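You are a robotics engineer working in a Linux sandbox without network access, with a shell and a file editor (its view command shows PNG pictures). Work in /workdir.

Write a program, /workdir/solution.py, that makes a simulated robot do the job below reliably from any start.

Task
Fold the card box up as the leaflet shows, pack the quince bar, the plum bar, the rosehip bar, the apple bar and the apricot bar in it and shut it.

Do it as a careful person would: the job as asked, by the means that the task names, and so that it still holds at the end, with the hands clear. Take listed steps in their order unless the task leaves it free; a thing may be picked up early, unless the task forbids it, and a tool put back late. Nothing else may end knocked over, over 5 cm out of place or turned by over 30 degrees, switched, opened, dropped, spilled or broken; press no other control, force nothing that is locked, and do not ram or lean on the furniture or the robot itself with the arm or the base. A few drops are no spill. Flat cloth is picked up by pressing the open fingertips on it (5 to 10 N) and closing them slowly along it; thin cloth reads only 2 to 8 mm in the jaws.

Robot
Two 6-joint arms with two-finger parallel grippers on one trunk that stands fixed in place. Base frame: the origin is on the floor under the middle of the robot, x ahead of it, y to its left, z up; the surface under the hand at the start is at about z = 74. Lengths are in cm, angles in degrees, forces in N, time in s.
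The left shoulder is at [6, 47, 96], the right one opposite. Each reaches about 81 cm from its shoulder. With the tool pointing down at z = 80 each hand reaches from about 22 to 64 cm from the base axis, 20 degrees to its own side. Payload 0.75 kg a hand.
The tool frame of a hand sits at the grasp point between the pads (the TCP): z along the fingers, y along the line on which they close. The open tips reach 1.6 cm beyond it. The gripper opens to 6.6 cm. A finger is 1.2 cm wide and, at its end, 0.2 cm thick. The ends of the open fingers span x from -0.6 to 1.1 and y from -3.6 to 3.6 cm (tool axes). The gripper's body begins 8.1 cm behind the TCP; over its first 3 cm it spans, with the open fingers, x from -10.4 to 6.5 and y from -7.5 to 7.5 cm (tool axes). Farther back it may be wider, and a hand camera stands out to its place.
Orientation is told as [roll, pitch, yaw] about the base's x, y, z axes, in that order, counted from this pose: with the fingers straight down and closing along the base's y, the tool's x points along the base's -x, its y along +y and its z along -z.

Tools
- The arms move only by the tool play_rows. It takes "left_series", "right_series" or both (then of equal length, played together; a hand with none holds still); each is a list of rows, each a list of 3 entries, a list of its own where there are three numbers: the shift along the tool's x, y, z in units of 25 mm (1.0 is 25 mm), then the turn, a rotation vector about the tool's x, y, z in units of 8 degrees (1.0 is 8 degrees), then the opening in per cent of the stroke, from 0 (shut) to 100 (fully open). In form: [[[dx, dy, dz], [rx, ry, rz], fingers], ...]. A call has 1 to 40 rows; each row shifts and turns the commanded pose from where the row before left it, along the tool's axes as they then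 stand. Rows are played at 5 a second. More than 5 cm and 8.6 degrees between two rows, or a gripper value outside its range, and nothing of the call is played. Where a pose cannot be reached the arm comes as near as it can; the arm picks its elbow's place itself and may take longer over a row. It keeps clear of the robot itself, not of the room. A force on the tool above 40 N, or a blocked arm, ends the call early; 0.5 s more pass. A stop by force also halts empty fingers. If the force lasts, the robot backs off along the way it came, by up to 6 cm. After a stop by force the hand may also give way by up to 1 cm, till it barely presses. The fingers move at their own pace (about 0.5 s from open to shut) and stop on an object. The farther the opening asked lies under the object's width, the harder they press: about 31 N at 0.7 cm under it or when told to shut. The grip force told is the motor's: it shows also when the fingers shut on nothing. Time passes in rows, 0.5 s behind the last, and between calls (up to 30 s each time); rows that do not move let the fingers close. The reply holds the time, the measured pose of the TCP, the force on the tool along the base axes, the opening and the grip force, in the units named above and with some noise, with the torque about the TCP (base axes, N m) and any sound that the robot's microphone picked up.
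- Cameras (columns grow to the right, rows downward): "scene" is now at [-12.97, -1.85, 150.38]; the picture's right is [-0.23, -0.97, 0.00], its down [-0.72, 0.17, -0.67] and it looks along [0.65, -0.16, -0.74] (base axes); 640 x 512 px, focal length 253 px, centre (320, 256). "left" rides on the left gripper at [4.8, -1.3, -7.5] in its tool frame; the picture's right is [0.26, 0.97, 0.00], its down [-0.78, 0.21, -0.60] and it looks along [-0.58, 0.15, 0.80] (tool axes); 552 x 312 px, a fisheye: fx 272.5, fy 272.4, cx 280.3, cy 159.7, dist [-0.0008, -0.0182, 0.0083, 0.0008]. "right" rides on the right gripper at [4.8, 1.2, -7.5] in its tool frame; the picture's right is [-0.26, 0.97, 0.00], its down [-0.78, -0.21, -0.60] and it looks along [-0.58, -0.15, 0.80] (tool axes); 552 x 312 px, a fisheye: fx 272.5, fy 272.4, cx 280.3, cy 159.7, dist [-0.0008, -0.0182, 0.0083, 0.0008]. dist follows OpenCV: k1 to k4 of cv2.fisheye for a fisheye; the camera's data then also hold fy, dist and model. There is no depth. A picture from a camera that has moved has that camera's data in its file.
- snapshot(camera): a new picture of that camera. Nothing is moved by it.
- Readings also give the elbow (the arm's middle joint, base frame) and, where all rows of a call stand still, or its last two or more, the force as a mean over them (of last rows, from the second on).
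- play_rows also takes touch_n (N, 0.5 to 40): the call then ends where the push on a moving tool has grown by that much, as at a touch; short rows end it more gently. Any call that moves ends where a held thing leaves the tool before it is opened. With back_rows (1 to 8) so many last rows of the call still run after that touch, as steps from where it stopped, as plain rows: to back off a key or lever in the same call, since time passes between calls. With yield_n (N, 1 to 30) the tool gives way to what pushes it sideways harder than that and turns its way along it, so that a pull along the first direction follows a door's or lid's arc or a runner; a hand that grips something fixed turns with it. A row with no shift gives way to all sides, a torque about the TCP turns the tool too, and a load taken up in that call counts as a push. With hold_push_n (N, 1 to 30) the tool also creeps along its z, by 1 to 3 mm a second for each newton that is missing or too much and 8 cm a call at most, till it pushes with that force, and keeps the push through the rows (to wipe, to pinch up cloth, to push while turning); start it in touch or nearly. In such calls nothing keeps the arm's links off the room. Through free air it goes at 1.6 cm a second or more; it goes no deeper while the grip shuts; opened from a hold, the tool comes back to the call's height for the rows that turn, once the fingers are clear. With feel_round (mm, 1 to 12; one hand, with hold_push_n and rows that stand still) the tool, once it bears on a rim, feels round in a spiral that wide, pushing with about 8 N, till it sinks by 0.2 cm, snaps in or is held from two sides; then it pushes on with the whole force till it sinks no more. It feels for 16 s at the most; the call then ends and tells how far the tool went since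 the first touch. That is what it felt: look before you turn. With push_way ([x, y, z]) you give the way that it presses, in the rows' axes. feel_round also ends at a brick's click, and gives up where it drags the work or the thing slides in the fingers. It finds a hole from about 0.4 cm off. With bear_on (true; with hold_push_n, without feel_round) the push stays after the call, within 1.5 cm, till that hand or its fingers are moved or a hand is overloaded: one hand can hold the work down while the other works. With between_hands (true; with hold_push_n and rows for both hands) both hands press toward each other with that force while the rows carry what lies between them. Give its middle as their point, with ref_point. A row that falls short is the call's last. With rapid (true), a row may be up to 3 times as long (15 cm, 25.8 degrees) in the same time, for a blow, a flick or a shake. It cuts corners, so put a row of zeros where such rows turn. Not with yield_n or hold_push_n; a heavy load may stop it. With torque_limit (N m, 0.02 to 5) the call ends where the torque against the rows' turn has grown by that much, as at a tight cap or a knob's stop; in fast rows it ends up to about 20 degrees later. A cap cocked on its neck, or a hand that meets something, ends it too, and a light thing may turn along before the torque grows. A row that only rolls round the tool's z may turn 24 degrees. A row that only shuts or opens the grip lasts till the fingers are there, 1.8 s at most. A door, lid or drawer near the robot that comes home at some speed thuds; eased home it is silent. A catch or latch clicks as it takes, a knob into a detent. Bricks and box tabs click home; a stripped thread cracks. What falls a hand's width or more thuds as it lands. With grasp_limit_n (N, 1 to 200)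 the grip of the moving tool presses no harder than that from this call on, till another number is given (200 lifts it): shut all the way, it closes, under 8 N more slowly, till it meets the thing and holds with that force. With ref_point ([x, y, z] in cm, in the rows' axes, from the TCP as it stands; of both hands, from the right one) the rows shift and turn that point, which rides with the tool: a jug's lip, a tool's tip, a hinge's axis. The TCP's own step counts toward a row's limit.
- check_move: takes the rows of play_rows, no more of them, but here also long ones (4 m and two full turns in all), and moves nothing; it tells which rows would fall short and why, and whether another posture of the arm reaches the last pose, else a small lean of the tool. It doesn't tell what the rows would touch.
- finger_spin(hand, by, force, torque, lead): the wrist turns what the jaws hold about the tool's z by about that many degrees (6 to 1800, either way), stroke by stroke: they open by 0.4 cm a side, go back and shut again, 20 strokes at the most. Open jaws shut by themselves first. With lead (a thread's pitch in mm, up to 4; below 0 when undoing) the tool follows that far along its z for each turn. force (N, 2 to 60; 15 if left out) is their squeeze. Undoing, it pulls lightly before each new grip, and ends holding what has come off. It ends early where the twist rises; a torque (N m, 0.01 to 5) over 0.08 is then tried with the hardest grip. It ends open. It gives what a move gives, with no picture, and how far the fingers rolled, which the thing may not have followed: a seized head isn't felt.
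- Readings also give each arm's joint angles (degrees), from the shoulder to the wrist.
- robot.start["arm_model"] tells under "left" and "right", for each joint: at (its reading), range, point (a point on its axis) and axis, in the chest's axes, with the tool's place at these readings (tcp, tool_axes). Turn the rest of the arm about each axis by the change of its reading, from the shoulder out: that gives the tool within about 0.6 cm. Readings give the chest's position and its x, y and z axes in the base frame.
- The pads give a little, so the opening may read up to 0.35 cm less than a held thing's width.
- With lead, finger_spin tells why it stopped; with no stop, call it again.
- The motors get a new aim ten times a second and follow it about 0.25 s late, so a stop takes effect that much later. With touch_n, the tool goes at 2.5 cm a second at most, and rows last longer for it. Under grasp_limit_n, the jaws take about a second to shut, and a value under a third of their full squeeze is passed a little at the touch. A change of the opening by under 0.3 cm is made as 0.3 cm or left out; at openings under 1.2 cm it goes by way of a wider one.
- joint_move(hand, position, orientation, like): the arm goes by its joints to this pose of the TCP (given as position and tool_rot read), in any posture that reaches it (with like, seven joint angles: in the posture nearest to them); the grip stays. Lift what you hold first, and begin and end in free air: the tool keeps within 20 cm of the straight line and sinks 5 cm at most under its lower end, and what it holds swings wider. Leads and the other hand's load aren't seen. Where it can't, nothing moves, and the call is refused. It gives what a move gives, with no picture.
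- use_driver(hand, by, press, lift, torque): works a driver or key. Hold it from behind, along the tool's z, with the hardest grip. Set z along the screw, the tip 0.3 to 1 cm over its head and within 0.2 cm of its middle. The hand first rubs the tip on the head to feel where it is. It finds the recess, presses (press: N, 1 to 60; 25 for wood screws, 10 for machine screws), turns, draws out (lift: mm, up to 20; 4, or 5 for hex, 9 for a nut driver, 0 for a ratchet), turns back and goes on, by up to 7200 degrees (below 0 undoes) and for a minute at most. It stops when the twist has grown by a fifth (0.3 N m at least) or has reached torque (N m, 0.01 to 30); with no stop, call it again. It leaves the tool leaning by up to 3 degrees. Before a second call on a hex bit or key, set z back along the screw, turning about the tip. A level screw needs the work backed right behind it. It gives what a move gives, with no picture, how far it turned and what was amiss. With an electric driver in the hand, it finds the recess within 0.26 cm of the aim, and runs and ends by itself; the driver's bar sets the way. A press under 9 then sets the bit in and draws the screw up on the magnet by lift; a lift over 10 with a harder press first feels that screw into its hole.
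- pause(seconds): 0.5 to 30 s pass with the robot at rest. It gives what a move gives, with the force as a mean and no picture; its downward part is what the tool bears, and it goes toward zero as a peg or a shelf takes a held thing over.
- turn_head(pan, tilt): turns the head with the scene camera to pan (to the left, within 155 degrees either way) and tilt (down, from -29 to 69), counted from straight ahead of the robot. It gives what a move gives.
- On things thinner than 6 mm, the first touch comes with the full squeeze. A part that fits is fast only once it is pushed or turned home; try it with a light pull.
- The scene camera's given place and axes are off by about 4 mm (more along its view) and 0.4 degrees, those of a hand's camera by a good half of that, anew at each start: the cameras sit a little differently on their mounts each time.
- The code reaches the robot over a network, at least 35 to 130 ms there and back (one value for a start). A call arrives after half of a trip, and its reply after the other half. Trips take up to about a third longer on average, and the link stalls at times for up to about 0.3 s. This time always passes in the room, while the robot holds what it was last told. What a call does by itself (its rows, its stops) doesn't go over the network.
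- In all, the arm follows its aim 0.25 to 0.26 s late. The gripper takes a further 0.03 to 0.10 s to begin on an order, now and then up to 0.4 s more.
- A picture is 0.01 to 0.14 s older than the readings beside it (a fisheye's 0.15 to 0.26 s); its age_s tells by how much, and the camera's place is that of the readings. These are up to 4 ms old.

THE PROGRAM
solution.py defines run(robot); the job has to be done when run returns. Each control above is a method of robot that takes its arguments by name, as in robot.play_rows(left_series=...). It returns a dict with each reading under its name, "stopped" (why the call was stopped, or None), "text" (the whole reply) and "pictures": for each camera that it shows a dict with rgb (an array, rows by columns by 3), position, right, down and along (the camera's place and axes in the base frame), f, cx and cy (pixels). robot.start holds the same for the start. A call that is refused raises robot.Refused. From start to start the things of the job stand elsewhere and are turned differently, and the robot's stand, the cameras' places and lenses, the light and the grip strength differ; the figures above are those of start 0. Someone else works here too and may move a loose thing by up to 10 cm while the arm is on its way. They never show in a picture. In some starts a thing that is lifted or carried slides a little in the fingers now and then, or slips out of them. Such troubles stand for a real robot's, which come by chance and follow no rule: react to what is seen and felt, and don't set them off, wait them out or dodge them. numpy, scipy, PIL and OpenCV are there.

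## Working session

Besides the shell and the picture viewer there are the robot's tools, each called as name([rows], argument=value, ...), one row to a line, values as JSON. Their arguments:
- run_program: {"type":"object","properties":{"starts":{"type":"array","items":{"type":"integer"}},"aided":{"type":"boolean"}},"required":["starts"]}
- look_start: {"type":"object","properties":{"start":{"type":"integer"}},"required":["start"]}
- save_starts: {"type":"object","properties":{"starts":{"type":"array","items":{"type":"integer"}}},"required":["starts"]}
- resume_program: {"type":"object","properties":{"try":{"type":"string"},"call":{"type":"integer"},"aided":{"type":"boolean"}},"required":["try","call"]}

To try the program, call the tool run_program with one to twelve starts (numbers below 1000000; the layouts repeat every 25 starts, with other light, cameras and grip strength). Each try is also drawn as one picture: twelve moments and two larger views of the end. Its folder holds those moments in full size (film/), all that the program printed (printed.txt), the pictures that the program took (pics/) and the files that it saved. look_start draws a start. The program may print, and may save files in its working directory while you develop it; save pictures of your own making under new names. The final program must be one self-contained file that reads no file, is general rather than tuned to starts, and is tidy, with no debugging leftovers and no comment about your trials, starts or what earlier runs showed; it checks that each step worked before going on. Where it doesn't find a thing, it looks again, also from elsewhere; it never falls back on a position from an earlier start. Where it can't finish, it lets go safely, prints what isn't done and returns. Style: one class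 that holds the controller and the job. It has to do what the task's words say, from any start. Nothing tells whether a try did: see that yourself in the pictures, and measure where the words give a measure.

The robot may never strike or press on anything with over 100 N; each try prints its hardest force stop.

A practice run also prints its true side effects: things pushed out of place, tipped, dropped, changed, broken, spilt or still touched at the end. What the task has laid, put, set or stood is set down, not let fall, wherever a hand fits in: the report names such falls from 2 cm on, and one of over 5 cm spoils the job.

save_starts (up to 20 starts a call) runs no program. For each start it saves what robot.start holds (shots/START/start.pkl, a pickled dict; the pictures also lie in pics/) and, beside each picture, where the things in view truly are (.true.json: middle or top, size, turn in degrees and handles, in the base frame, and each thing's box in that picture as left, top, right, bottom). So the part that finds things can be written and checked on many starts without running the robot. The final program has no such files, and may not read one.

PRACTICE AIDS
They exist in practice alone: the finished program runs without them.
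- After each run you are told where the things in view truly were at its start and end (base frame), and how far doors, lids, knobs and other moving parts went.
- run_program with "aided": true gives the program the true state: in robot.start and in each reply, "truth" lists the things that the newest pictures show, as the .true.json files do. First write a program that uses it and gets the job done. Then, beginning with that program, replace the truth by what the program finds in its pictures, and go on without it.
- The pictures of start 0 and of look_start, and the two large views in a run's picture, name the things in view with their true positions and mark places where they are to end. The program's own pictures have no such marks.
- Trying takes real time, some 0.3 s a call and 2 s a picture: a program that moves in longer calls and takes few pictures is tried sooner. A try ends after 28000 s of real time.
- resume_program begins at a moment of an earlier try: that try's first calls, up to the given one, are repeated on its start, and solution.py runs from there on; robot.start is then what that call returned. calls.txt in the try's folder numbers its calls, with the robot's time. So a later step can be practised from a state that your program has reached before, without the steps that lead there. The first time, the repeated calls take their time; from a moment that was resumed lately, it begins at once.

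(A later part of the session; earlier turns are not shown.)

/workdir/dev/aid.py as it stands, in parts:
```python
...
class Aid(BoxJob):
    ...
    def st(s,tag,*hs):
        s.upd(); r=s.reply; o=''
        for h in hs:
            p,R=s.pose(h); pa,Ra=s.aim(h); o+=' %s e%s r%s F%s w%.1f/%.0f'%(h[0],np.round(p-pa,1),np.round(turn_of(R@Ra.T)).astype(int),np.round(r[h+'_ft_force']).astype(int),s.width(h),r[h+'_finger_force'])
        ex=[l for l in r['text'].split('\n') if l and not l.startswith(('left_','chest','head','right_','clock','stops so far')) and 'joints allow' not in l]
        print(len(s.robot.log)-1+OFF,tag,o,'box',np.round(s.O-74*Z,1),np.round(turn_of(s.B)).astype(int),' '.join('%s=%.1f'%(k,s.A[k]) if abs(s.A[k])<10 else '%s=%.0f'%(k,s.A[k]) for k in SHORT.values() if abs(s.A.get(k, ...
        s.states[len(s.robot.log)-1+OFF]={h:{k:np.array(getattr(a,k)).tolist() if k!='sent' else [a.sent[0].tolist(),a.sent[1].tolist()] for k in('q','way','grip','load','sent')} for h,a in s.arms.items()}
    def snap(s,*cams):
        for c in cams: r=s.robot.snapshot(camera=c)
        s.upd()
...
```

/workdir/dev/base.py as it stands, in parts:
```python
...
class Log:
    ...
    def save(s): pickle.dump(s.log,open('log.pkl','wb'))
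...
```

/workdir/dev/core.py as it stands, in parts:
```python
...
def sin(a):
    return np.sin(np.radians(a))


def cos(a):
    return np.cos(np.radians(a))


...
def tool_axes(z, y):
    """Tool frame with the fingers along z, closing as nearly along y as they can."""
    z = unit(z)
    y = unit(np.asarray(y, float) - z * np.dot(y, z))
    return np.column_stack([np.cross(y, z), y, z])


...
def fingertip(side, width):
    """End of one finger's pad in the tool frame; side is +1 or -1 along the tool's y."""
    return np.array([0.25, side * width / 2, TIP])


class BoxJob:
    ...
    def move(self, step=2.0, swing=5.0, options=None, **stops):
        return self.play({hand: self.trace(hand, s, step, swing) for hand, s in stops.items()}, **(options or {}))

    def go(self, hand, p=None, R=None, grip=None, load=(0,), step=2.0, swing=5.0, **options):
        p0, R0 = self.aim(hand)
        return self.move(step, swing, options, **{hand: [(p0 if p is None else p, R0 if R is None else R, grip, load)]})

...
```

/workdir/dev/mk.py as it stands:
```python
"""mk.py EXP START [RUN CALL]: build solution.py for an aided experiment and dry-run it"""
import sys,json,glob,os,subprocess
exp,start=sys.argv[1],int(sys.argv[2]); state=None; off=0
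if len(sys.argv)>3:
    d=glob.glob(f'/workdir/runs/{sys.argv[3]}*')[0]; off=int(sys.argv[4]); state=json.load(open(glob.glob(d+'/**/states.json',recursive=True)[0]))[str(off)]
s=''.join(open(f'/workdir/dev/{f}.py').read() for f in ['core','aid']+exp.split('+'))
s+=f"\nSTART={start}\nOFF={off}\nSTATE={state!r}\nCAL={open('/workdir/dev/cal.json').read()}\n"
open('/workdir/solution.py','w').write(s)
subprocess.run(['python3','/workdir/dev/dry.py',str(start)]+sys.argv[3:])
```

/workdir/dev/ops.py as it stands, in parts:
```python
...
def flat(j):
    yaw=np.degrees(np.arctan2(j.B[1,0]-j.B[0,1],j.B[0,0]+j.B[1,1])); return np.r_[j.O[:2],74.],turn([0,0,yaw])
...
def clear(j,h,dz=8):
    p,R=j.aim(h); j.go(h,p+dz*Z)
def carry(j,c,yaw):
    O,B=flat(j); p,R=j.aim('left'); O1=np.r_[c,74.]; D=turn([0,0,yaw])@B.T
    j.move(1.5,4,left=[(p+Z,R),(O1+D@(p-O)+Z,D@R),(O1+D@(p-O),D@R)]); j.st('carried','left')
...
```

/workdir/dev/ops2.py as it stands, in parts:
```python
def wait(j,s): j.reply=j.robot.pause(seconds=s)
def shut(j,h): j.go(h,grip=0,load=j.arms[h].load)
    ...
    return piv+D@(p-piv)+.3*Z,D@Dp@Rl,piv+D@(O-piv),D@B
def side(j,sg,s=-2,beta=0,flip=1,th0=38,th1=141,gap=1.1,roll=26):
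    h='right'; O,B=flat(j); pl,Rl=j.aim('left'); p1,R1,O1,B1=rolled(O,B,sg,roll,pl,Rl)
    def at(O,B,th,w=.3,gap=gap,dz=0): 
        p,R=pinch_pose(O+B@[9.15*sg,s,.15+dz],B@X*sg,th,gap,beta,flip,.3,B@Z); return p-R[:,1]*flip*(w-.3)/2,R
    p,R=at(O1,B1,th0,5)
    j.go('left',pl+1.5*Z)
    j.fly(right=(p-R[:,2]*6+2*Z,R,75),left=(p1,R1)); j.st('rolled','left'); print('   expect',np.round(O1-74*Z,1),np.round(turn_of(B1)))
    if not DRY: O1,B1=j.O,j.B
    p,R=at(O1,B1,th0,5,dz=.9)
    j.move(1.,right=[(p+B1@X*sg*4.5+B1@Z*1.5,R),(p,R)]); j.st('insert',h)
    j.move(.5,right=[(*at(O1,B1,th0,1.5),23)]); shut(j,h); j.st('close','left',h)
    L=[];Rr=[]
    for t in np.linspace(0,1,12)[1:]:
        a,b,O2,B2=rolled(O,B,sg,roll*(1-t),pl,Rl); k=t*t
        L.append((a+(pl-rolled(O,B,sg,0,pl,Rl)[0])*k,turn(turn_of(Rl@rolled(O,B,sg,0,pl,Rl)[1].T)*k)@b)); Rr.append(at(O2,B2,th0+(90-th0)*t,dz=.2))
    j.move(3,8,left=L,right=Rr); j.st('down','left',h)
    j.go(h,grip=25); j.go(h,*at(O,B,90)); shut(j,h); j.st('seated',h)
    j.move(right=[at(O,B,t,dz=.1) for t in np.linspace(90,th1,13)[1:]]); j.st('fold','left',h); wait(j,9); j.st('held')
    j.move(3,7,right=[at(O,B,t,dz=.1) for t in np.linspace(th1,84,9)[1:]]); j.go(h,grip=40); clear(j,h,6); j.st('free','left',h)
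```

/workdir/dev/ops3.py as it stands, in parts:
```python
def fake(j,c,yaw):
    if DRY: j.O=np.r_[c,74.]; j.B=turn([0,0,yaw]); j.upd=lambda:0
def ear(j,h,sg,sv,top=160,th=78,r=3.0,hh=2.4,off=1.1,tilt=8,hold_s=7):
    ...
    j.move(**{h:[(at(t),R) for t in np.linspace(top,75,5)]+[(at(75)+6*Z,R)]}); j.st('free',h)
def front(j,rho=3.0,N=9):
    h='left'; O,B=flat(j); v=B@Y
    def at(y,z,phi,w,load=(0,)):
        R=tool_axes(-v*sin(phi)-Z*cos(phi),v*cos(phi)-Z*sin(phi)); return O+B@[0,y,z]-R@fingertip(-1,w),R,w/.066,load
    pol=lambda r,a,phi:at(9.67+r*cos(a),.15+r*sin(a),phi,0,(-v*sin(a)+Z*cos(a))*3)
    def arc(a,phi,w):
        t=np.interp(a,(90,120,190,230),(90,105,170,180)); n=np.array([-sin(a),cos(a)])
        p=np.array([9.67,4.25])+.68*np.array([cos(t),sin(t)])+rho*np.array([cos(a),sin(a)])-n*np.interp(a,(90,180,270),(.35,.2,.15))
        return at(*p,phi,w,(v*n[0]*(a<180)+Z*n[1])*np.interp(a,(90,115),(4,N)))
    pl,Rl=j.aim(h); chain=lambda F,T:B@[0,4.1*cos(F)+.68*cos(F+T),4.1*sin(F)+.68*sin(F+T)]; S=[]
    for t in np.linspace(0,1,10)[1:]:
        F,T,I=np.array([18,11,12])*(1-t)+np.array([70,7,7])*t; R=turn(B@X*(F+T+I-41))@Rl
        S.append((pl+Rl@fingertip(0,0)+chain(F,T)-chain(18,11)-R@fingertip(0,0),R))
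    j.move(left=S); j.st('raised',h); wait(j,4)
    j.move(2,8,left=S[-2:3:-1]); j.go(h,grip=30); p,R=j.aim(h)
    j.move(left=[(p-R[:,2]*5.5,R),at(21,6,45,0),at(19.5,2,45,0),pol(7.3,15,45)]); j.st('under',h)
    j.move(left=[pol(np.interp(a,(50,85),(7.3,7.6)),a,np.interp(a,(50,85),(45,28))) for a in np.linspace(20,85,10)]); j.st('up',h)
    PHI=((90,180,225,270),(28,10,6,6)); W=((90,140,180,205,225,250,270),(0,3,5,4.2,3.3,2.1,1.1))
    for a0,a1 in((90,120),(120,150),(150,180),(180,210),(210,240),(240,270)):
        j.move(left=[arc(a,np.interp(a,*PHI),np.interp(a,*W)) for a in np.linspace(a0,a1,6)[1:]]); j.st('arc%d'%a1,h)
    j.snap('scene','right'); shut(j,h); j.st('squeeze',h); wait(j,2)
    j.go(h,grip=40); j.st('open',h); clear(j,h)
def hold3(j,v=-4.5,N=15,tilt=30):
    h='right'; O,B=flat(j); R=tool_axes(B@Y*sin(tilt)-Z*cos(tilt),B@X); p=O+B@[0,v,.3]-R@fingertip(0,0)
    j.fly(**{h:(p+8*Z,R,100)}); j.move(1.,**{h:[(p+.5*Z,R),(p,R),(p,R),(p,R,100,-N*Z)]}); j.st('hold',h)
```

resume_program(try="045_start13", call=96, aided=true)

```text
start 13: the program ran to its end; ended at 255 s after 21 calls; force stops 0; side effects: lt box is still touched; lt box inner is still touched; picture: runs/046_start13/film.png
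truly, at the start (base frame, cm): card box middle [39.9, -11.9, 74.1], turned -167.0 degrees; quince bar middle [30.2, 12.1, 74.9], turned -94.0 degrees; card box inside top [40.0, -12.0, 74.3], turned -167.0 degrees; plum bar middle [52.4, 24.4, 74.9], turned -158.0 degrees; rosehip bar middle [45.9, 14.6, 74.9], turned -54.0 degrees; apple bar middle [32.7, 23.3, 74.9], turned -172.0 degrees; apricot bar middle [59.1, -1.7, 74.9], turned -130.0 degrees; card box right front ear middle [26.3, -2.9, 74.1], turned to 0.0 degrees (shut 90.0, open 0.0); card box front wall middle [37.2, -0.5, 74.1], turned to -0.0 degrees (shut 90.0, open 0.0); card box wall top middle [36.7, 1.9, 74.1], turned to 0.0 degrees (shut 90.0, open 0.0); card box right side middle [29.0, -14.5, 74.1], turned to 0.0 degrees (shut 90.0, open 0.0); card box inner wall middle [36.1, 4.1, 74.1], turned to 0.0 degrees (shut 90.0, open 0.0); card box left front ear middle [48.1, 2.3, 74.1], turned to 0.0 degrees (shut 90.0, open 0.0); card box right back ear middle [31.7, -25.8, 74.1], turned to 0.0 degrees (shut 90.0, open 0.0); card box left side middle [50.8, -9.3, 74.1], turned to 0.0 degrees (shut 90.0, open 0.0); card box back wall middle [42.6, -23.3, 74.1], turned to -0.0 degrees (shut 90.0, open 0.0)
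truly, at the end (base frame, cm): card box middle [36.8, -10.1, 74.1], turned 175.0 degrees; quince bar middle [30.2, 12.1, 74.9], turned -94.0 degrees; card box inside top [36.8, -10.2, 74.3], turned 175.0 degrees; plum bar middle [52.4, 24.4, 74.9], turned -158.0 degrees; rosehip bar middle [45.8, 14.8, 74.9], turned -53.0 degrees; apple bar middle [32.7, 23.3, 74.9], turned -172.0 degrees; apricot bar middle [59.1, -1.7, 74.9], turned -130.0 degrees; card box inner wall middle [37.7, 0.7, 80.9], turned to 2.2 degrees (shut 90.0, open 0.0); card box wall top middle [37.7, 0.4, 78.5], turned to 2.8 degrees (shut 90.0, open 0.0); card box front wall middle [37.6, 0.0, 76.2], turned to 79.0 degrees (shut 90.0, open 0.0); card box back wall middle [35.8, -21.7, 74.2], turned to 0.0 degrees (shut 90.0, open 0.0); card box right back ear middle [28.8, -18.8, 76.6], turned to 88.0 degrees (shut 90.0, open 0.0); card box left back ear middle [43.3, -20.1, 76.6], turned to 87.4 degrees (shut 90.0, open 0.0); card box left front ear middle [44.6, -1.3, 76.7], turned to 89.4 degrees (shut 90.0, open 0.0); card box right side middle [27.3, -9.3, 76.2], turned to 78.6 degrees (shut 90.0, open 0.0); card box left side middle [46.4, -10.9, 76.2], turned to 77.6 degrees (shut 90.0, open 0.0)
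truly, parts that move: card box right front ear turns from 90 (shut) to 0 (open) degrees: 0 at the start, -13.4 to 151.6 on the way, 89.5 at the end; card box front wall turns from 90 (shut) to 0 (open) degrees: -0 at the start, -17.8 to 94.3 on the way, 79 at the end; card box wall top turns from 90 (shut) to 0 (open) degrees: 0 at the start, 0 to 13.5 on the way, 2.8 at the end; card box right side turns from 90 (shut) to 0 (open) degrees: 0 at the start, 0 to 81.7 on the way, 78.6 at the end; card box inner wall turns from 90 (shut) to 0 (open) degrees: 0 at the start, 0 to 13.8 on the way, 2.2 at the end; card box left front ear turns from 90 (shut) to 0 (open) degrees: 0 at the start, -13.5 to 151.3 on the way, 89.4 at the end; card box right back ear turns from 90 (shut) to 0 (open) degrees: 0 at the start, -1 to 152.3 on the way, 88 at the end; card box left side turns from 90 (shut) to 0 (open) degrees: 0 at the start, 0 to 86.6 on the way, 77.6 at the end
98 raised  l e[ 0.3  0.  -0.1] r[0 0 0] F[-10  14   2] w0.2/33 box [ 36.8 -10.1   0. ] [ 0  0 -5] R=80 L=80 RF=87 LF=87 RB=88 LB=87 F=60 T=12 I=12
102 under  l e[ 0.1 -0.7  0.7] r[-1  0  0] F[-8  7  5] w0.0/26 box [ 36.8 -10.1   0. ] [ 0  0 -5] R=80 L=80 RF=87 LF=87 RB=88 LB=87 F=32 T=1.2 I=1.3
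103 up  l e[-0.5 -0.8  0.2] r[-1  1  0] F[-8 12  2] w0.0/25 box [ 36.8 -10.1   0. ] [ 0  0 -5] R=80 L=80 RF=89 LF=89 RB=88 LB=87 F=88 T=5.0 I=3.9
104 arc120  l e[-1.7 -2.   0.3] r[-2  1  0] F[-7 14  5] w1.8/1 box [ 36.8 -10.1   0. ] [ 0  0 -5] R=79 L=79 RF=117 LF=117 RB=88 LB=87 F=94 T=14 I=11
105 arc150  l e[-1.2 -0.8 -0.6] r[ 0  1 -1] F[0 4 7] w3.6/1 box [ 36.8 -10.1   0. ] [ 0  0 -5] R=79 L=78 RF=109 LF=108 RB=88 LB=87 F=94 T=2.3 I=1.5
106 arc180  l e[-0.5  0.6 -1.7] r[ 3  1 -1] F[-11  14   2] w5.0/0 box [ 36.8 -10.1   0. ] [ 0  0 -5] R=79 L=78 RF=90 LF=90 RB=88 LB=87 F=66 T=1.2 I=1.5
107 arc210  l e[ 0.1  0.7 -1.5] r[2 1 0] F[-12  17   3] w4.0/0 box [ 36.8 -10.1   0. ] [ 0  0 -5] R=79 L=78 RF=90 LF=90 RB=88 LB=87 F=69 T=1.9 I=1.7
108 arc240  l e[ 0.1  0.5 -1. ] r[2 0 0] F[ 4 -7  2] w2.6/1 box [ 36.8 -10.1   0. ] [ 0  0 -5] R=79 L=78 RF=90 LF=90 RB=88 LB=87 F=73 T=2.3 I=1.9
109 arc270  l e[-0.1  0.2 -0.9] r[1 1 0] F[  8 -11  -7] w1.1/1 box [ 36.8 -10.1   0. ] [ 0  0 -5] R=79 L=78 RF=90 LF=90 RB=88 LB=87 F=74 T=2.7 I=2.1
112 squeeze  l e[-0.1  0.1 -0.9] r[0 0 0] F[ 3 -7 -2] w0.2/33 box [ 36.8 -10.1   0. ] [ 0  0 -5] R=79 L=78 RF=90 LF=89 RB=88 LB=87 F=84 T=1.3 I=1.4
114 open  l e[-0.1  0.2 -0.9] r[1 1 0] F[  7 -11  -6] w2.7/0 box [ 36.8 -10.1   0. ] [ 0  0 -5] R=79 L=78 RF=90 LF=89 RB=88 LB=87 F=69 T=1.7 I=1.6
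117 end  box [ 36.8 -10.1   0. ] [ 0  0 -5] R=79 L=78 RF=90 LF=89 RB=88 LB=87 F=79 T=2.8 I=2.2
```

```bash
cd /workdir; sed -i 's/def front(j,rho=3.0,N=9)/def front(j,rho=2.5,N=4)/; s/np.interp(a,(90,115),(4,N))/np.interp(a,(90,115),(1.5,N))/; s/(-v\*sin(a)+Z\*cos(a))\*3)/(-v*sin(a)+Z*cos(a))*1.3)/; s/np.interp(a,(50,85),(7.3,7.6))/np.interp(a,(50,85),(7.2,7.0))/' dev/ops3.py; python3 dev/mk.py ops+ops2+ops3+ops4+f8 13 045 96
```

```text
dry ok 13 lines {'left': 56.7, 'leftq5': 31}
```

resume_program(try="045_start13", call=96, aided=true)

```text
start 13: the program ran to its end; ended at 254 s after 21 calls; force stops 0; side effects: lt box is still touched; picture: runs/047_start13/film.png
truly, at the start (base frame, cm): card box middle [39.9, -11.9, 74.1], turned -167.0 degrees; quince bar middle [30.2, 12.1, 74.9], turned -94.0 degrees; card box inside top [40.0, -12.0, 74.3], turned -167.0 degrees; plum bar middle [52.4, 24.4, 74.9], turned -158.0 degrees; rosehip bar middle [45.9, 14.6, 74.9], turned -54.0 degrees; apple bar middle [32.7, 23.3, 74.9], turned -172.0 degrees; apricot bar middle [59.1, -1.7, 74.9], turned -130.0 degrees; card box right front ear middle [26.3, -2.9, 74.1], turned to 0.0 degrees (shut 90.0, open 0.0); card box front wall middle [37.2, -0.5, 74.1], turned to -0.0 degrees (shut 90.0, open 0.0); card box wall top middle [36.7, 1.9, 74.1], turned to 0.0 degrees (shut 90.0, open 0.0); card box right side middle [29.0, -14.5, 74.1], turned to 0.0 degrees (shut 90.0, open 0.0); card box inner wall middle [36.1, 4.1, 74.1], turned to 0.0 degrees (shut 90.0, open 0.0); card box left front ear middle [48.1, 2.3, 74.1], turned to 0.0 degrees (shut 90.0, open 0.0); card box right back ear middle [31.7, -25.8, 74.1], turned to 0.0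 degrees (shut 90.0, open 0.0); card box left side middle [50.8, -9.3, 74.1], turned to 0.0 degrees (shut 90.0, open 0.0); card box back wall middle [42.6, -23.3, 74.1], turned to -0.0 degrees (shut 90.0, open 0.0)
truly, at the end (base frame, cm): card box middle [36.8, -10.1, 74.1], turned 175.0 degrees; quince bar middle [30.2, 12.1, 74.9], turned -94.0 degrees; card box inside top [36.8, -10.3, 74.3], turned 175.0 degrees; plum bar middle [52.4, 24.4, 74.9], turned -158.0 degrees; rosehip bar middle [45.8, 14.8, 74.9], turned -53.0 degrees; apple bar middle [32.7, 23.3, 74.9], turned -172.0 degrees; apricot bar middle [59.1, -1.7, 74.9], turned -130.0 degrees; card box inner wall middle [37.8, 1.5, 80.2], turned to 10.5 degrees (shut 90.0, open 0.0); card box wall top middle [37.8, 1.9, 77.9], turned to 35.0 degrees (shut 90.0, open 0.0); card box back wall middle [35.8, -21.8, 74.2], turned to 0.0 degrees (shut 90.0, open 0.0); card box front wall middle [37.7, 0.7, 75.8], turned to 55.0 degrees (shut 90.0, open 0.0); card box left back ear middle [43.3, -20.1, 76.6], turned to 87.4 degrees (shut 90.0, open 0.0); card box right back ear middle [28.8, -18.9, 76.6], turned to 88.0 degrees (shut 90.0, open 0.0); card box left side middle [46.3, -10.9, 76.2], turned to 78.9 degrees (shut 90.0, open 0.0); card box right side middle [27.3, -9.3, 76.2], turned to 78.7 degrees (shut 90.0, open 0.0); card box left front ear middle [44.6, -1.4, 76.6], turned to 89.5 degrees (shut 90.0, open 0.0)
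truly, parts that move: card box right front ear turns from 90 (shut) to 0 (open) degrees: 0 at the start, 0 to 136 on the way, 89.6 at the end; card box front wall turns from 90 (shut) to 0 (open) degrees: -0 at the start, -0 to 96.3 on the way, 55 at the end; card box wall top turns from 90 (shut) to 0 (open) degrees: 0 at the start, 0 to 64.2 on the way, 35 at the end; card box right side turns from 90 (shut) to 0 (open) degrees: 0 at the start, 0 to 80.1 on the way, 78.7 at the end; card box inner wall turns from 90 (shut) to 0 (open) degrees: 0 at the start, 0 to 25.7 on the way, 10.5 at the end; card box left front ear turns from 90 (shut) to 0 (open) degrees: 0 at the start, 0 to 131.5 on the way, 89.5 at the end; card box right back ear turns from 90 (shut) to 0 (open) degrees: 0 at the start, 0 to 88 on the way, 88 at the end; card box left side turns from 90 (shut) to 0 (open) degrees: 0 at the start, 0 to 79.8 on the way, 78.9 at the end
98 raised  l e[ 0.3  0.  -0.1] r[0 0 0] F[-10  14   2] w0.2/33 box [ 36.8 -10.1   0. ] [ 0  0 -5] R=80 L=80 RF=87 LF=87 RB=88 LB=87 F=60 T=12 I=12
102 under  l e[ 0.  -0.4  0.3] r[0 0 0] F[-7  6  5] w0.0/26 box [ 36.8 -10.1   0. ] [ 0  0 -5] R=80 L=80 RF=87 LF=87 RB=88 LB=87 F=31 T=1.2 I=1.3
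103 up  l e[ 0.1 -0.2  0. ] r[0 0 0] F[-8 12  2] w0.0/25 box [ 36.8 -10.1   0. ] [ 0  0 -5] R=80 L=80 RF=88 LF=88 RB=88 LB=87 F=83 T=5.5 I=4.5
104 arc120  l e[-0.  -0.5  0.2] r[-1  0  0] F[-7 14  4] w1.8/0 box [ 36.8 -10.1   0. ] [ 0  0 -5] R=79 L=79 RF=114 LF=114 RB=88 LB=87 F=94 T=13 I=10
105 arc150  l e[-0.  -0.6  0.3] r[-1  0  0] F[-8 12  6] w3.5/0 box [ 36.8 -10.1   0. ] [ 0  0 -5] R=78 L=76 RF=133 LF=125 RB=88 LB=87 F=96 T=34 I=13
106 arc180  l e[ 0.  -0.6  0.8] r[-1 -1  0] F[-8 10 11] w5.0/1 box [ 36.8 -10.1   0. ] [ 0  0 -5] R=77 L=76 RF=125 LF=117 RB=88 LB=87 F=96 T=53 I=15
107 arc210  l e[-0.  -0.9  1.7] r[-1 -1 -1] F[-12  16  18] w3.9/0 box [ 36.8 -10.1   0. ] [ 0  0 -5] R=79 L=79 RF=118 LF=119 RB=88 LB=87 F=95 T=54 I=26
108 arc240  l e[ 0.  -1.3  2.6] r[-2 -1  0] F[ 3 -7 27] w2.9/10 box [ 36.8 -10.1   0. ] [ 0  0 -5] R=80 L=80 RF=119 LF=120 RB=88 LB=87 F=94 T=56 I=26
109 arc270  l e[ 0.1 -1.3  3. ] r[-3 -1  0] F[ 3 -6 18] w1.2/2 box [ 36.8 -10.1   0. ] [ 0  0 -5] R=80 L=80 RF=127 LF=125 RB=88 LB=87 F=95 T=63 I=15
112 squeeze  l e[ 0.3 -1.1  2.9] r[-3 -1  0] F[ 2 -6 18] w0.0/25 box [ 36.8 -10.1   0. ] [ 0  0 -5] R=79 L=78 RF=136 LF=131 RB=88 LB=87 F=96 T=64 I=12
114 open  l e[ 0.5 -0.9  2.8] r[-2 -1  0] F[-2  2 18] w2.5/0 box [ 36.8 -10.1   0. ] [ 0  0 -5] R=79 L=79 RF=131 LF=129 RB=88 LB=87 F=96 T=64 I=14
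117 end  box [ 36.8 -10.1   0. ] [ 0  0 -5] R=79 L=79 RF=131 LF=90 RB=88 LB=87 F=55 T=35 I=10
```

```bash
cd /workdir
python3 - <<'E'
s=open('dev/ops2.py').read()
a=s.index("    j.go(h,grip=25)")
s=s[:a]+"""    r=2.7; j.go(h,grip=25); j.go(h,*at(O,B,90,gap=r)); shut(j,h); j.st('seated',h)
    j.move(right=[at(O,B,t,gap=r) for t in np.linspace(90,th1,11)[1:]]); j.st('fold','left',h)
    R=at(O,B,th1)[1]; d0=B@X*sg
    def fork(t,w,N):
        n=Z*cos(t)-d0*sin(t); return O+B@[9.15*sg,s,.15]+(d0*cos(t)+Z*sin(t))*r-n*.15-R@fingertip(-flip,w),R,w/.066,n*N
    j.move(.3,right=[fork(th1+3,1.45,4),fork(top,1.45,5)]); j.go(h,load=fork(top,1.45,5)[3]-2*Z); j.st('over','left',h); wait(j,8); j.st('held')
    j.move(3,7,right=[fork(th1,1.45,2)]+[at(O,B,t,1.45,gap=r) for t in np.linspace(th1,84,8)[1:]]); j.go(h,grip=40); clear(j,h,5); j.st('free',h)
"""
s=s.replace("roll=26):","roll=26,top=154):")
open('dev/ops2.py','w').write(s)
E
cat > dev/f7.py <<'E'
def place(j,c,yaw): carry(j,c,yaw); j.snap('scene'); fake(j,c,yaw)
def main(j):
    j.snap('scene')
    place(j,(41,-17),-5); side(j,-1,flip=-1,beta=-8,th1=136); j.snap('scene')
    place(j,(36,-19),-15); side(j,1,flip=1,beta=-8,th1=136); j.snap('scene')
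    place(j,(35,-21.5),-10); ear(j,1,1,87,1); j.snap('scene'); ear(j,1,-1,87,1)
    place(j,(42,-17),0); ear(j,-1,1,87,-1); j.snap('scene'); ear(j,-1,-1,87,-1); j.snap('scene')
    place(j,(37,-10),-5); hold3(j,-2.5,20); j.snap('scene')
    front(j); j.snap('scene','left'); j.st('end')
E
python3 dev/mk.py ops+ops2+ops3+ops4+f7 13 037 12
```

```text
dry ok 59 lines {'left': 56.6, 'leftq5': 22, 'right': 56.2, 'rightq5': 21}
  WARN hands @main:441/ear:419 1.1
  WARN hands @ear:419/shut:330 1.1
  WARN hands @main:441/ear:428 1.1
  WARN hands @main:441/ear:434 0.3
  WARN hands @ear:434/clear:309 0.4
```

resume_program(try="037_start13", call=12, aided=true)

```text
start 13: the program ran to its end; ended at 263 s after 109 calls; force stops 0; side effects: lt box is still touched; picture: runs/048_start13/film.png
truly, at the start (base frame, cm): card box middle [39.9, -11.9, 74.1], turned -167.0 degrees; quince bar middle [30.2, 12.1, 74.9], turned -94.0 degrees; card box inside top [40.0, -12.0, 74.3], turned -167.0 degrees; plum bar middle [52.4, 24.4, 74.9], turned -158.0 degrees; rosehip bar middle [45.9, 14.6, 74.9], turned -54.0 degrees; apple bar middle [32.7, 23.3, 74.9], turned -172.0 degrees; apricot bar middle [59.1, -1.7, 74.9], turned -130.0 degrees; card box right front ear middle [26.3, -2.9, 74.1], turned to 0.0 degrees (shut 90.0, open 0.0); card box front wall middle [37.2, -0.5, 74.1], turned to -0.0 degrees (shut 90.0, open 0.0); card box wall top middle [36.7, 1.9, 74.1], turned to 0.0 degrees (shut 90.0, open 0.0); card box right side middle [29.0, -14.5, 74.1], turned to 0.0 degrees (shut 90.0, open 0.0); card box inner wall middle [36.1, 4.1, 74.1], turned to 0.0 degrees (shut 90.0, open 0.0); card box left front ear middle [48.1, 2.3,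 74.1], turned to 0.0 degrees (shut 90.0, open 0.0); card box right back ear middle [31.7, -25.8, 74.1], turned to 0.0 degrees (shut 90.0, open 0.0); card box left side middle [50.8, -9.3, 74.1], turned to 0.0 degrees (shut 90.0, open 0.0); card box back wall middle [42.6, -23.3, 74.1], turned to -0.0 degrees (shut 90.0, open 0.0)
truly, at the end (base frame, cm): card box middle [36.9, -9.9, 74.1], turned 175.0 degrees; quince bar middle [30.2, 12.1, 74.9], turned -94.0 degrees; card box inside top [36.8, -10.1, 74.3], turned 175.0 degrees; plum bar middle [52.4, 24.4, 74.9], turned -158.0 degrees; rosehip bar middle [45.8, 14.8, 74.9], turned -52.0 degrees; apple bar middle [32.7, 23.3, 74.9], turned -172.0 degrees; apricot bar middle [59.1, -1.7, 74.9], turned -130.0 degrees; card box inner wall middle [37.7, 0.7, 79.3], turned to 33.4 degrees (shut 90.0, open 0.0); card box wall top middle [37.9, 2.3, 77.6], turned to 55.2 degrees (shut 90.0, open 0.0); card box back wall middle [35.9, -21.6, 74.1], turned to 0.0 degrees (shut 90.0, open 0.0); card box front wall middle [37.8, 1.1, 75.7], turned to 50.0 degrees (shut 90.0, open 0.0); card box right back ear middle [29.2, -18.7, 76.3], turned to 88.6 degrees (shut 90.0, open 0.0); card box left back ear middle [43.0, -19.9, 76.3], turned to 87.8 degrees (shut 90.0, open 0.0); card box left side middle [46.1, -10.7, 76.2], turned to 86.0 degrees (shut 90.0, open 0.0); card box right side middle [27.7, -9.1, 76.2], turned to 87.7 degrees (shut 90.0, open 0.0); card box left front ear middle [44.3, -1.1, 76.4], turned to 88.8 degrees (shut 90.0, open 0.0)
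truly, parts that move: card box right front ear turns from 90 (shut) to 0 (open) degrees: 0 at the start, -27.8 to 151.3 on the way, 88.7 at the end; card box front wall turns from 90 (shut) to 0 (open) degrees: -0 at the start, -15 to 90.9 on the way, 50 at the end; card box wall top turns from 90 (shut) to 0 (open) degrees: 0 at the start, 0 to 97.7 on the way, 55.2 at the end; card box right side turns from 90 (shut) to 0 (open) degrees: 0 at the start, 0 to 147.8 on the way, 87.7 at the end; card box inner wall turns from 90 (shut) to 0 (open) degrees: 0 at the start, -0.1 to 61.9 on the way, 33.4 at the end; card box left front ear turns from 90 (shut) to 0 (open) degrees: 0 at the start, -20.4 to 151.3 on the way, 88.8 at the end; card box right back ear turns from 90 (shut) to 0 (open) degrees: 0 at the start, -27.8 to 152.3 on the way, 88.6 at the end; card box left side turns from 90 (shut) to 0 (open) degrees: 0 at the start, 0 to 144.7 on the way, 86 at the end
-0.3 -0.1] r[0 0 0] F[-2  3  3] w0.2/33 r e[ 0.2 -0.2  0. ] r[0 0 0] F[ 9  5 -5] w0.2/33 box [ 42.1 -17.1   0.1] [1 0 0] R=86 L=86 RF=88 LF=87 RB=152 LB=88 F=14 T=13 I=13 B=0.3 RW=0.3 LW=0.3
95 free  r e[0.1 0.1 0.1] r[1 0 0] F[-2 -1 -7] w1.3/0 box [ 41.9 -17.1   0.1] [ 0  0 -1] R=87 L=86 RF=88 LF=87 RB=89 LB=88 F=15 T=13 I=13 RW=0.3 LW=0.3
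97 carried  l e[ 0.3 -0.4  0.3] r[0 0 0] F[-5  4  6] w0.2/32 box [ 36.9 -10.    0.2] [ 1  0 -5] R=87 L=86 RF=88 LF=87 RB=89 LB=88 F=15 T=12 I=12 B=0.9 RW=0.3 LW=0.3
100 hold  r e[0.2 0.4 0.2] r[ 0 -1  1] F[-1 -1 23] w6.6/0 box [ 36.9 -10.    0. ] [ 0  0 -5] R=87 L=86 RF=88 LF=87 RB=89 LB=88 F=19 T=11 I=11 RW=0.3 LW=1.4
102 raised  l e[ 0.3  0.1 -0.1] r[0 0 0] F[-9 14  1] w0.2/33 box [36.9 -9.9  0. ] [ 0  0 -5] R=87 L=86 RF=88 LF=87 RB=89 LB=88 F=60 T=12 I=12 RW=0.3 LW=1.4
106 under  l e[ 0.1 -0.5  0.3] r[0 0 0] F[-8  7  4] w0.0/26 box [36.9 -9.9  0. ] [ 0  0 -5] R=87 L=86 RF=88 LF=87 RB=89 LB=88 F=32 T=1.2 I=1.3 RW=0.3 LW=1.4
107 up  l e[ 0.1 -0.2 -0. ] r[0 0 0] F[-9 12  2] w0.0/26 box [36.9 -9.9  0. ] [ 0  0 -5] R=87 L=86 RF=89 LF=89 RB=89 LB=88 F=84 T=5.4 I=4.4 RW=0.3 LW=1.4
108 arc120  l e[ 0.  -0.4  0. ] r[0 1 0] F[-9 15  4] w1.8/0 box [36.9 -9.9  0. ] [ 0  0 -5] R=87 L=86 RF=93 LF=93 RB=89 LB=88 F=91 T=18 I=12 RW=0.3 LW=1.4
109 arc150  l e[ 0.  -0.4  0.2] r[-1  0  0] F[-7 12  6] w3.5/0 box [36.9 -9.9  0. ] [ 0  0 -5] R=87 L=86 RF=95 LF=96 RB=89 LB=88 F=91 T=43 I=13 RW=0.3 LW=1.4
110 arc180  l e[ 0.1 -0.2 -0. ] r[0 0 0] F[-8 11  4] w5.1/1 box [36.9 -9.9  0. ] [ 0  0 -5] R=87 L=87 RF=90 LF=91 RB=89 LB=88 F=86 T=80 I=12 RW=0.3 LW=1.4
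111 arc210  l e[ 0.1 -0.3  0.4] r[0 0 0] F[-11  13   8] w4.0/0 box [36.9 -9.9  0. ] [ 0  0 -5] R=90 L=90 RF=89 LF=90 RB=89 LB=88 F=84 T=94 I=17 RW=0.3 LW=1.4
112 arc240  l e[ 0.1 -0.4  0.3] r[0 0 0] F[ 3 -6  8] w2.5/3 box [36.9 -9.9  0. ] [ 0  0 -5] R=90 L=90 RF=90 LF=90 RB=89 LB=88 F=88 T=98 I=42 RW=0.3 LW=1.4
113 arc270  l e[ 0.1 -0.5  0.4] r[-1  0  0] F[  8 -15   1] w1.7/24 box [36.9 -9.9  0. ] [ 0  0 -5] R=90 L=90 RF=90 LF=90 RB=89 LB=88 F=88 T=96 I=61 RW=0.3 LW=1.4
116 squeeze  l e[ 0.1 -0.5  0.4] r[-1  0  0] F[  9 -14   0] w1.7/23 box [36.9 -9.9  0. ] [ 0  0 -5] R=90 L=90 RF=90 LF=90 RB=89 LB=88 F=88 T=96 I=61 RW=0.3 LW=1.4
118 open  l e[ 0.1 -0.5  0.4] r[-1  0  0] F[  9 -14  -1] w2.7/1 box [36.9 -9.9  0. ] [ 0  0 -5] R=90 L=90 RF=89 LF=89 RB=89 LB=88 F=88 T=94 I=54 RW=0.3 LW=1.4
121 end  box [36.9 -9.9  0. ] [ 0  0 -5] R=88 L=86 RF=89 LF=89 RB=89 LB=88 F=50 T=55 I=33 RW=0.3 LW=1.4
```

```bash
cd /workdir; grep -E "fold|over|held|free" runs/048*/printed.txt | cut -c1-200 | head -12
```

```text
25 fold  l e[ 0.4 -0.2  0.2] r[0 0 0] F[ 0  1 -4] w0.2/33 r e[0.3 0.3 0.2] r[1 0 0] F[-12  -8   5] w0.2/33 box [ 42.  -16.9   0. ] [ 0  0 -4] R=134 L=1.4 RF=-23 LF=1.0 LB=1.4 F=20 T=11 I=10
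27 over  l e[ 0.4 -0.3  0.3] r[0 0 0] F[ 1  0 -3] w0.2/33 r e[0.2 0.3 0.4] r[ 0 -1  1] F[-19  -7  19] w1.7/8 box [ 42.  -16.9   0. ] [ 0  0 -4] R=143 L=1.4 RF=-24 LF=1.0 RB=-12 LB=1.4 F=21 T=10 I=9.9
28 held  box [ 42.1 -16.9   0. ] [ 0  0 -4] R=148 L=1.4 RF=-28 LF=1.0 RB=-28 LB=1.4 F=23 T=9.4 I=9.0
31 free  r e[0.1 0.2 0.2] r[ 1  0 -1] F[ 0 -1 -6] w2.6/0 box [ 42.1 -16.9   0.1] [ 0  0 -4] R=79 L=1.4 RF=-15 LF=1.0 RB=-12 LB=1.4 F=22 T=9.3 I=9.4 B=0.3
44 fold  l e[ 0.2 -0.4  0. ] r[0 0 0] F[-8  8  5] w0.2/33 r e[-0.2  0.5  0.2] r[1 0 0] F[0 3 5] w0.2/33 box [ 35.5 -19.    0. ] [  0   0 -16] R=79 L=134 RF=-14 LF=-20 RB=-12 F=17 T=12 I=12
46 over  l e[ 0.1 -0.4 -0. ] r[0 0 0] F[-7  7  5] w0.2/33 r e[0.  0.3 0.5] r[1 0 0] F[ 3 -2 15] w1.6/6 box [ 35.4 -19.    0. ] [  0   0 -16] R=79 L=141 RF=-14 LF=-20 RB=-12 LB=-7.8 F=17 T=12 I=12
47 held  box [ 35.4 -19.    0. ] [  0   0 -16] R=79 L=145 RF=-14 LF=-20 RB=-12 LB=-20 F=17 T=12 I=12
50 free  r e[-0.1  0.2 -0.1] r[1 1 0] F[-1  0 -6] w2.6/0 box [ 35.4 -19.1   0. ] [  0   0 -16] R=79 L=80 RF=-14 LF=-14 RB=-12 LB=-6.9 F=17 T=12 I=12
58 over  l e[-0.3  0.3 -1.3] r[ 2 -1 -1] F[ 2 -2  6] w0.2/33 r e[-0.4  0.6 -0.1] r[ 1  1 -1] F[13 10 -8] w0.2/33 box [ 34.2 -21.2   2.7] [ 11  -4 -11] R=79 L=83 RF=-13 LF=30 RB=-12 LB=-6.9 F=-12 T=9.0
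63 free  r e[ 0.   0.1 -0. ] r[0 0 0] F[-1 -1 -7] w1.3/0 box [ 35.2 -21.3   0.1] [  0   0 -10] R=79 L=86 RF=-13 LF=87 RB=-12 LB=-6.9 F=14 T=13 I=13
73 free  r e[0.2 0.  0.1] r[ 1  0 -1] F[ 0 -1 -6] w1.3/0 box [ 35.  -21.3   0. ] [  0   0 -10] R=79 L=86 RF=-13 LF=87 RB=-12 LB=88 F=14 T=13 I=14 LW=0.3
80 over  l e[-0.2  0.2 -1.1] r[ 2  0 -1] F[ 2 -2  7] w0.2/32 r e[-0.2  0.4  0.4] r[1 0 0] F[-8 -7 -2] w0.2/33 box [ 41.3 -17.1   2.9] [13  3  0] R=86 L=86 RF=29 LF=87 RB=-12 LB=88 F=-15 T=9.1 I=13 B=8
```

```bash
cd /workdir; ls runs/048*/pics | tail -8; python3 - <<'E'
import glob
from PIL import Image
f=sorted(glob.glob('/workdir/runs/048*/pics/*right.png'))[-1]
Image.open(f).rotate(180).resize((1380,780),Image.LANCZOS).save('/tmp/a.png')
E
```

```text
142_scene.json
142_scene.png
143_right.json
143_right.png
148_scene.json
148_scene.png
149_left.json
149_left.png
```

View /tmp/a.png

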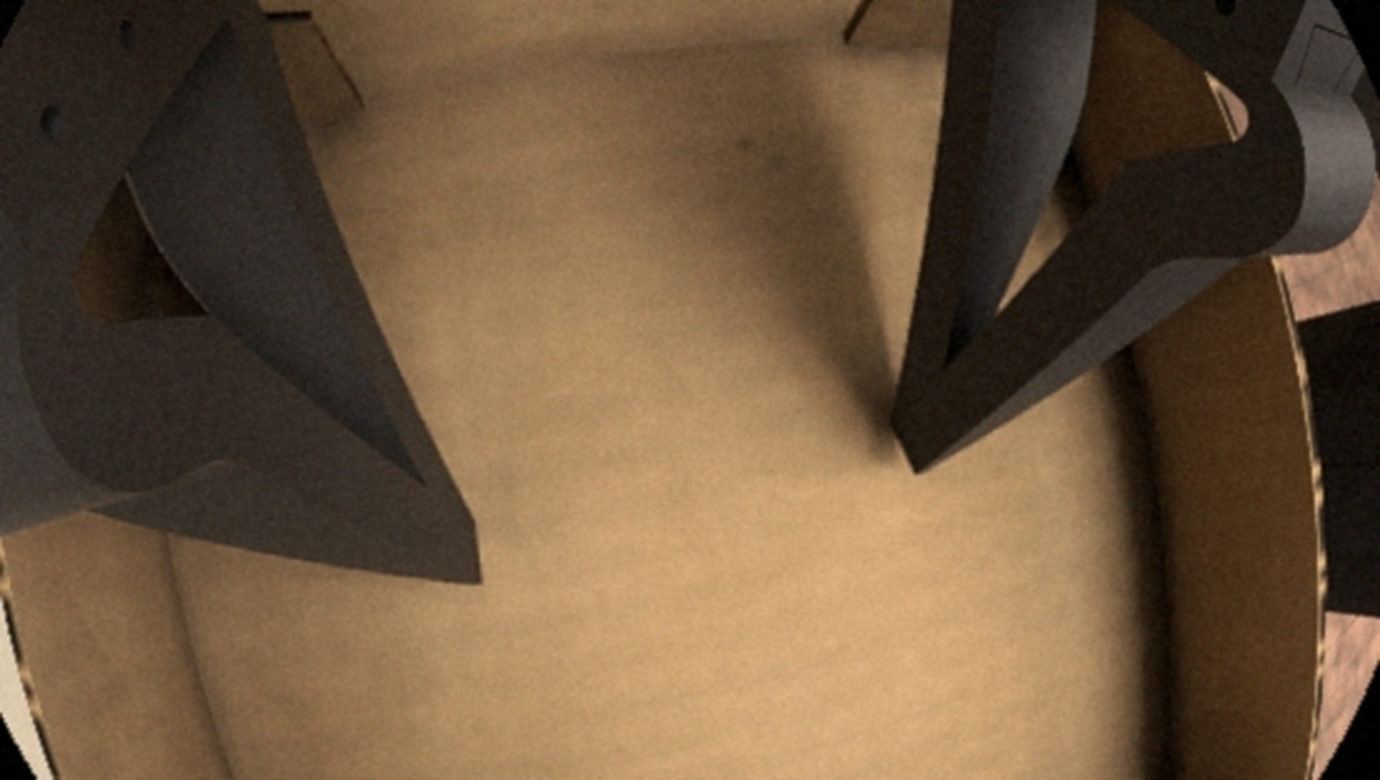

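```bash
cd /workdir; cat > dev/f8.py <<'E'
def main(j):
    j.snap('scene'); h='left'; v=j.B@Y
    j.go(h,grip=35); j.st('open',h)
    j.go(h,grip=0,load=-4*Z); j.st('shut',h); wait(j,2); j.st('wait',h)
    j.go(h,load=-4*Z-6*v); j.st('push in',h); wait(j,2); j.st('wait',h)
    j.go(h,load=-12*Z-3*v); j.st('push down',h); wait(j,2); j.st('wait',h)
    j.go(h,load=-4*Z+3*v); j.st('pull',h); wait(j,2); j.st('wait',h); j.snap('left')
    j.go(h,grip=50); j.st('open',h)
E
python3 dev/mk.py ops+ops2+ops3+ops4+f8 13 048 113
```

```text
dry ok 11 lines {'left': 54.9, 'leftq5': 60}
```

resume_program(try="048_start13", call=113, aided=true)

```text
start 13: the program ran to its end; ended at 273 s after 12 calls; force stops 0; side effects: lt box is still touched; lt box inner is still touched; picture: runs/049_start13/film.png
truly, at the start (base frame, cm): card box middle [39.9, -11.9, 74.1], turned -167.0 degrees; quince bar middle [30.2, 12.1, 74.9], turned -94.0 degrees; card box inside top [40.0, -12.0, 74.3], turned -167.0 degrees; plum bar middle [52.4, 24.4, 74.9], turned -158.0 degrees; rosehip bar middle [45.9, 14.6, 74.9], turned -54.0 degrees; apple bar middle [32.7, 23.3, 74.9], turned -172.0 degrees; apricot bar middle [59.1, -1.7, 74.9], turned -130.0 degrees; card box right front ear middle [26.3, -2.9, 74.1], turned to 0.0 degrees (shut 90.0, open 0.0); card box front wall middle [37.2, -0.5, 74.1], turned to -0.0 degrees (shut 90.0, open 0.0); card box wall top middle [36.7, 1.9, 74.1], turned to 0.0 degrees (shut 90.0, open 0.0); card box right side middle [29.0, -14.5, 74.1], turned to 0.0 degrees (shut 90.0, open 0.0); card box inner wall middle [36.1, 4.1, 74.1], turned to 0.0 degrees (shut 90.0, open 0.0); card box left front ear middle [48.1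, 2.3, 74.1], turned to 0.0 degrees (shut 90.0, open 0.0); card box right back ear middle [31.7, -25.8, 74.1], turned to 0.0 degrees (shut 90.0, open 0.0); card box left side middle [50.8, -9.3, 74.1], turned to 0.0 degrees (shut 90.0, open 0.0); card box back wall middle [42.6, -23.3, 74.1], turned to -0.0 degrees (shut 90.0, open 0.0)
truly, at the end (base frame, cm): card box middle [36.9, -9.9, 74.1], turned 175.0 degrees; quince bar middle [30.2, 12.1, 74.9], turned -94.0 degrees; card box inside top [36.8, -10.1, 74.3], turned 175.0 degrees; plum bar middle [52.4, 24.4, 74.9], turned -158.0 degrees; rosehip bar middle [45.8, 14.8, 74.9], turned -52.0 degrees; apple bar middle [32.7, 23.3, 74.9], turned -172.0 degrees; apricot bar middle [59.1, -1.7, 74.9], turned -130.0 degrees; card box wall top middle [37.6, -0.4, 78.3], turned to 88.7 degrees (shut 90.0, open 0.0); card box front wall middle [37.7, -0.2, 76.2], turned to 87.6 degrees (shut 90.0, open 0.0); card box inner wall middle [37.5, -1.9, 76.6], turned to 60.2 degrees (shut 90.0, open 0.0); card box back wall middle [35.9, -21.6, 74.1], turned to 0.0 degrees (shut 90.0, open 0.0); card box left back ear middle [42.9, -19.8, 76.2], turned to 87.8 degrees (shut 90.0, open 0.0); card box right back ear middle [29.3, -18.7, 76.2], turned to 88.6 degrees (shut 90.0, open 0.0); card box left side middle [46.0, -10.6, 76.2], turned to 89.7 degrees (shut 90.0, open 0.0); card box right side middle [27.7, -9.1, 76.2], turned to 89.8 degrees (shut 90.0, open 0.0); card box lid middle [35.0, -32.7, 74.1], turned to -0.0 degrees (shut 90.0, open 0.0)
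truly, parts that move: card box right front ear turns from 90 (shut) to 0 (open) degrees: 0 at the start, -27.8 to 151.3 on the way, 89.5 at the end; card box front wall turns from 90 (shut) to 0 (open) degrees: -0 at the start, -15 to 90.9 on the way, 87.6 at the end; card box wall top turns from 90 (shut) to 0 (open) degrees: 0 at the start, 0 to 97.7 on the way, 88.7 at the end; card box right side turns from 90 (shut) to 0 (open) degrees: 0 at the start, 0 to 147.8 on the way, 89.8 at the end; card box inner wall turns from 90 (shut) to 0 (open) degrees: 0 at the start, -0.1 to 71.2 on the way, 60.2 at the end; card box left front ear turns from 90 (shut) to 0 (open) degrees: 0 at the start, -20.4 to 151.3 on the way, 89.4 at the end; card box right back ear turns from 90 (shut) to 0 (open) degrees: 0 at the start, -27.8 to 152.3 on the way, 88.6 at the end; card box left side turns from 90 (shut) to 0 (open) degrees: 0 at the start, 0 to 144.7 on the way, 89.7 at the end
115 open  l e[ 0.1 -0.6  0.4] r[-1  0  0] F[  8 -15  -1] w2.4/2 box [36.9 -9.9  0. ] [ 0  0 -5] R=90 L=90 RF=89 LF=89 RB=89 LB=88 F=88 T=96 I=54
116 shut  l e[ 0.1 -0.5  0.4] r[-1  0  0] F[  9 -14   3] w1.7/33 box [36.9 -9.9  0. ] [ 0  0 -5] R=90 L=90 RF=90 LF=90 RB=89 LB=88 F=88 T=95 I=64
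117 wait  l e[ 0.1 -0.5  0.4] r[-1  0  0] F[  8 -12   2] w1.6/33 box [36.9 -9.9  0. ] [ 0  0 -5] R=90 L=90 RF=90 LF=90 RB=89 LB=88 F=88 T=94 I=65
118 push in  l e[ 0.1 -0.5  0.4] r[-1  0  0] F[10 -3  5] w1.6/33 box [36.9 -9.9  0. ] [ 0  0 -5] R=90 L=90 RF=90 LF=90 RB=89 LB=88 F=88 T=93 I=66
119 wait  l e[ 0.1 -0.5  0.4] r[-1  0  0] F[ 9 -2  5] w1.6/33 box [36.9 -9.9  0. ] [ 0  0 -5] R=90 L=90 RF=90 LF=90 RB=89 LB=88 F=88 T=92 I=67
120 push down  l e[ 0.1 -0.5  0.4] r[-1  0  0] F[ 6 -4  8] w1.6/34 box [36.9 -9.9  0. ] [ 0  0 -5] R=90 L=90 RF=90 LF=90 RB=89 LB=88 F=88 T=92 I=67
121 wait  l e[ 0.1 -0.5  0.4] r[-1  0  0] F[ 6 -5  9] w1.6/33 box [36.9 -9.9  0. ] [ 0  0 -5] R=90 L=90 RF=90 LF=90 RB=89 LB=88 F=88 T=92 I=68
122 pull  l e[ 0.1 -0.5  0.4] r[-1 -1  0] F[  1 -12   0] w1.6/33 box [36.9 -9.9  0. ] [ 0  0 -5] R=90 L=90 RF=90 LF=90 RB=89 LB=88 F=88 T=91 I=69
123 wait  l e[ 0.1 -0.5  0.4] r[-1 -1  0] F[  1 -10   1] w1.6/33 box [36.9 -9.9  0. ] [ 0  0 -5] R=90 L=90 RF=90 LF=89 RB=89 LB=88 F=88 T=90 I=71
125 open  l e[ 0.2 -0.2  0.4] r[0 0 0] F[ 6 -9  0] w3.3/1 box [36.9 -9.9  0. ] [ 0  0 -5] R=90 L=90 RF=90 LF=89 RB=89 LB=88 F=88 T=89 I=60 LW=1.4
```

```bash
cd /workdir
cat > dev/f8.py <<'E'
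def main(j):
    j.snap('scene'); h='left'; O,B=flat(j); v=B@Y
    def at(y,z,phi,w):
        R=tool_axes(-v*sin(phi)-Z*cos(phi),v*cos(phi)-Z*sin(phi)); return O+B@[0,y,z]-R@fingertip(1,w),R
    j.go(h,grip=40); j.move(.5,left=[(*at(9.85,1.1,0,2.6),40,-2*Z)]); j.st('low',h)
    j.go(h,grip=0,load=-3*v); j.st('shut',h)
    for k in range(2):
        j.move(1,3,left=[(*at(9.85,1.1,9,1.3),0,-3*v)]); j.st('up',h)
        j.move(1,3,left=[(*at(9.85,1.1,-3,1.3),0,-3*v)]); j.st('down',h)
    j.go(h,grip=50); j.st('open',h); clear(j,h); j.snap('left','scene'); j.st('clear')
E
python3 dev/mk.py ops+ops2+ops3+ops4+f8 13 048 113
```

```text
dry ok 9 lines {'left': 59.1, 'leftq5': 58}
  WARN far left @main:440 -1.1
  WARN far left @main:441 -1.1
  WARN far left @main:444 -1.5
  WARN far left @main:443 -0.4
  WARN far left @main:445 -1.4
  WARN far left @main:445/clear:309 -2.1
```

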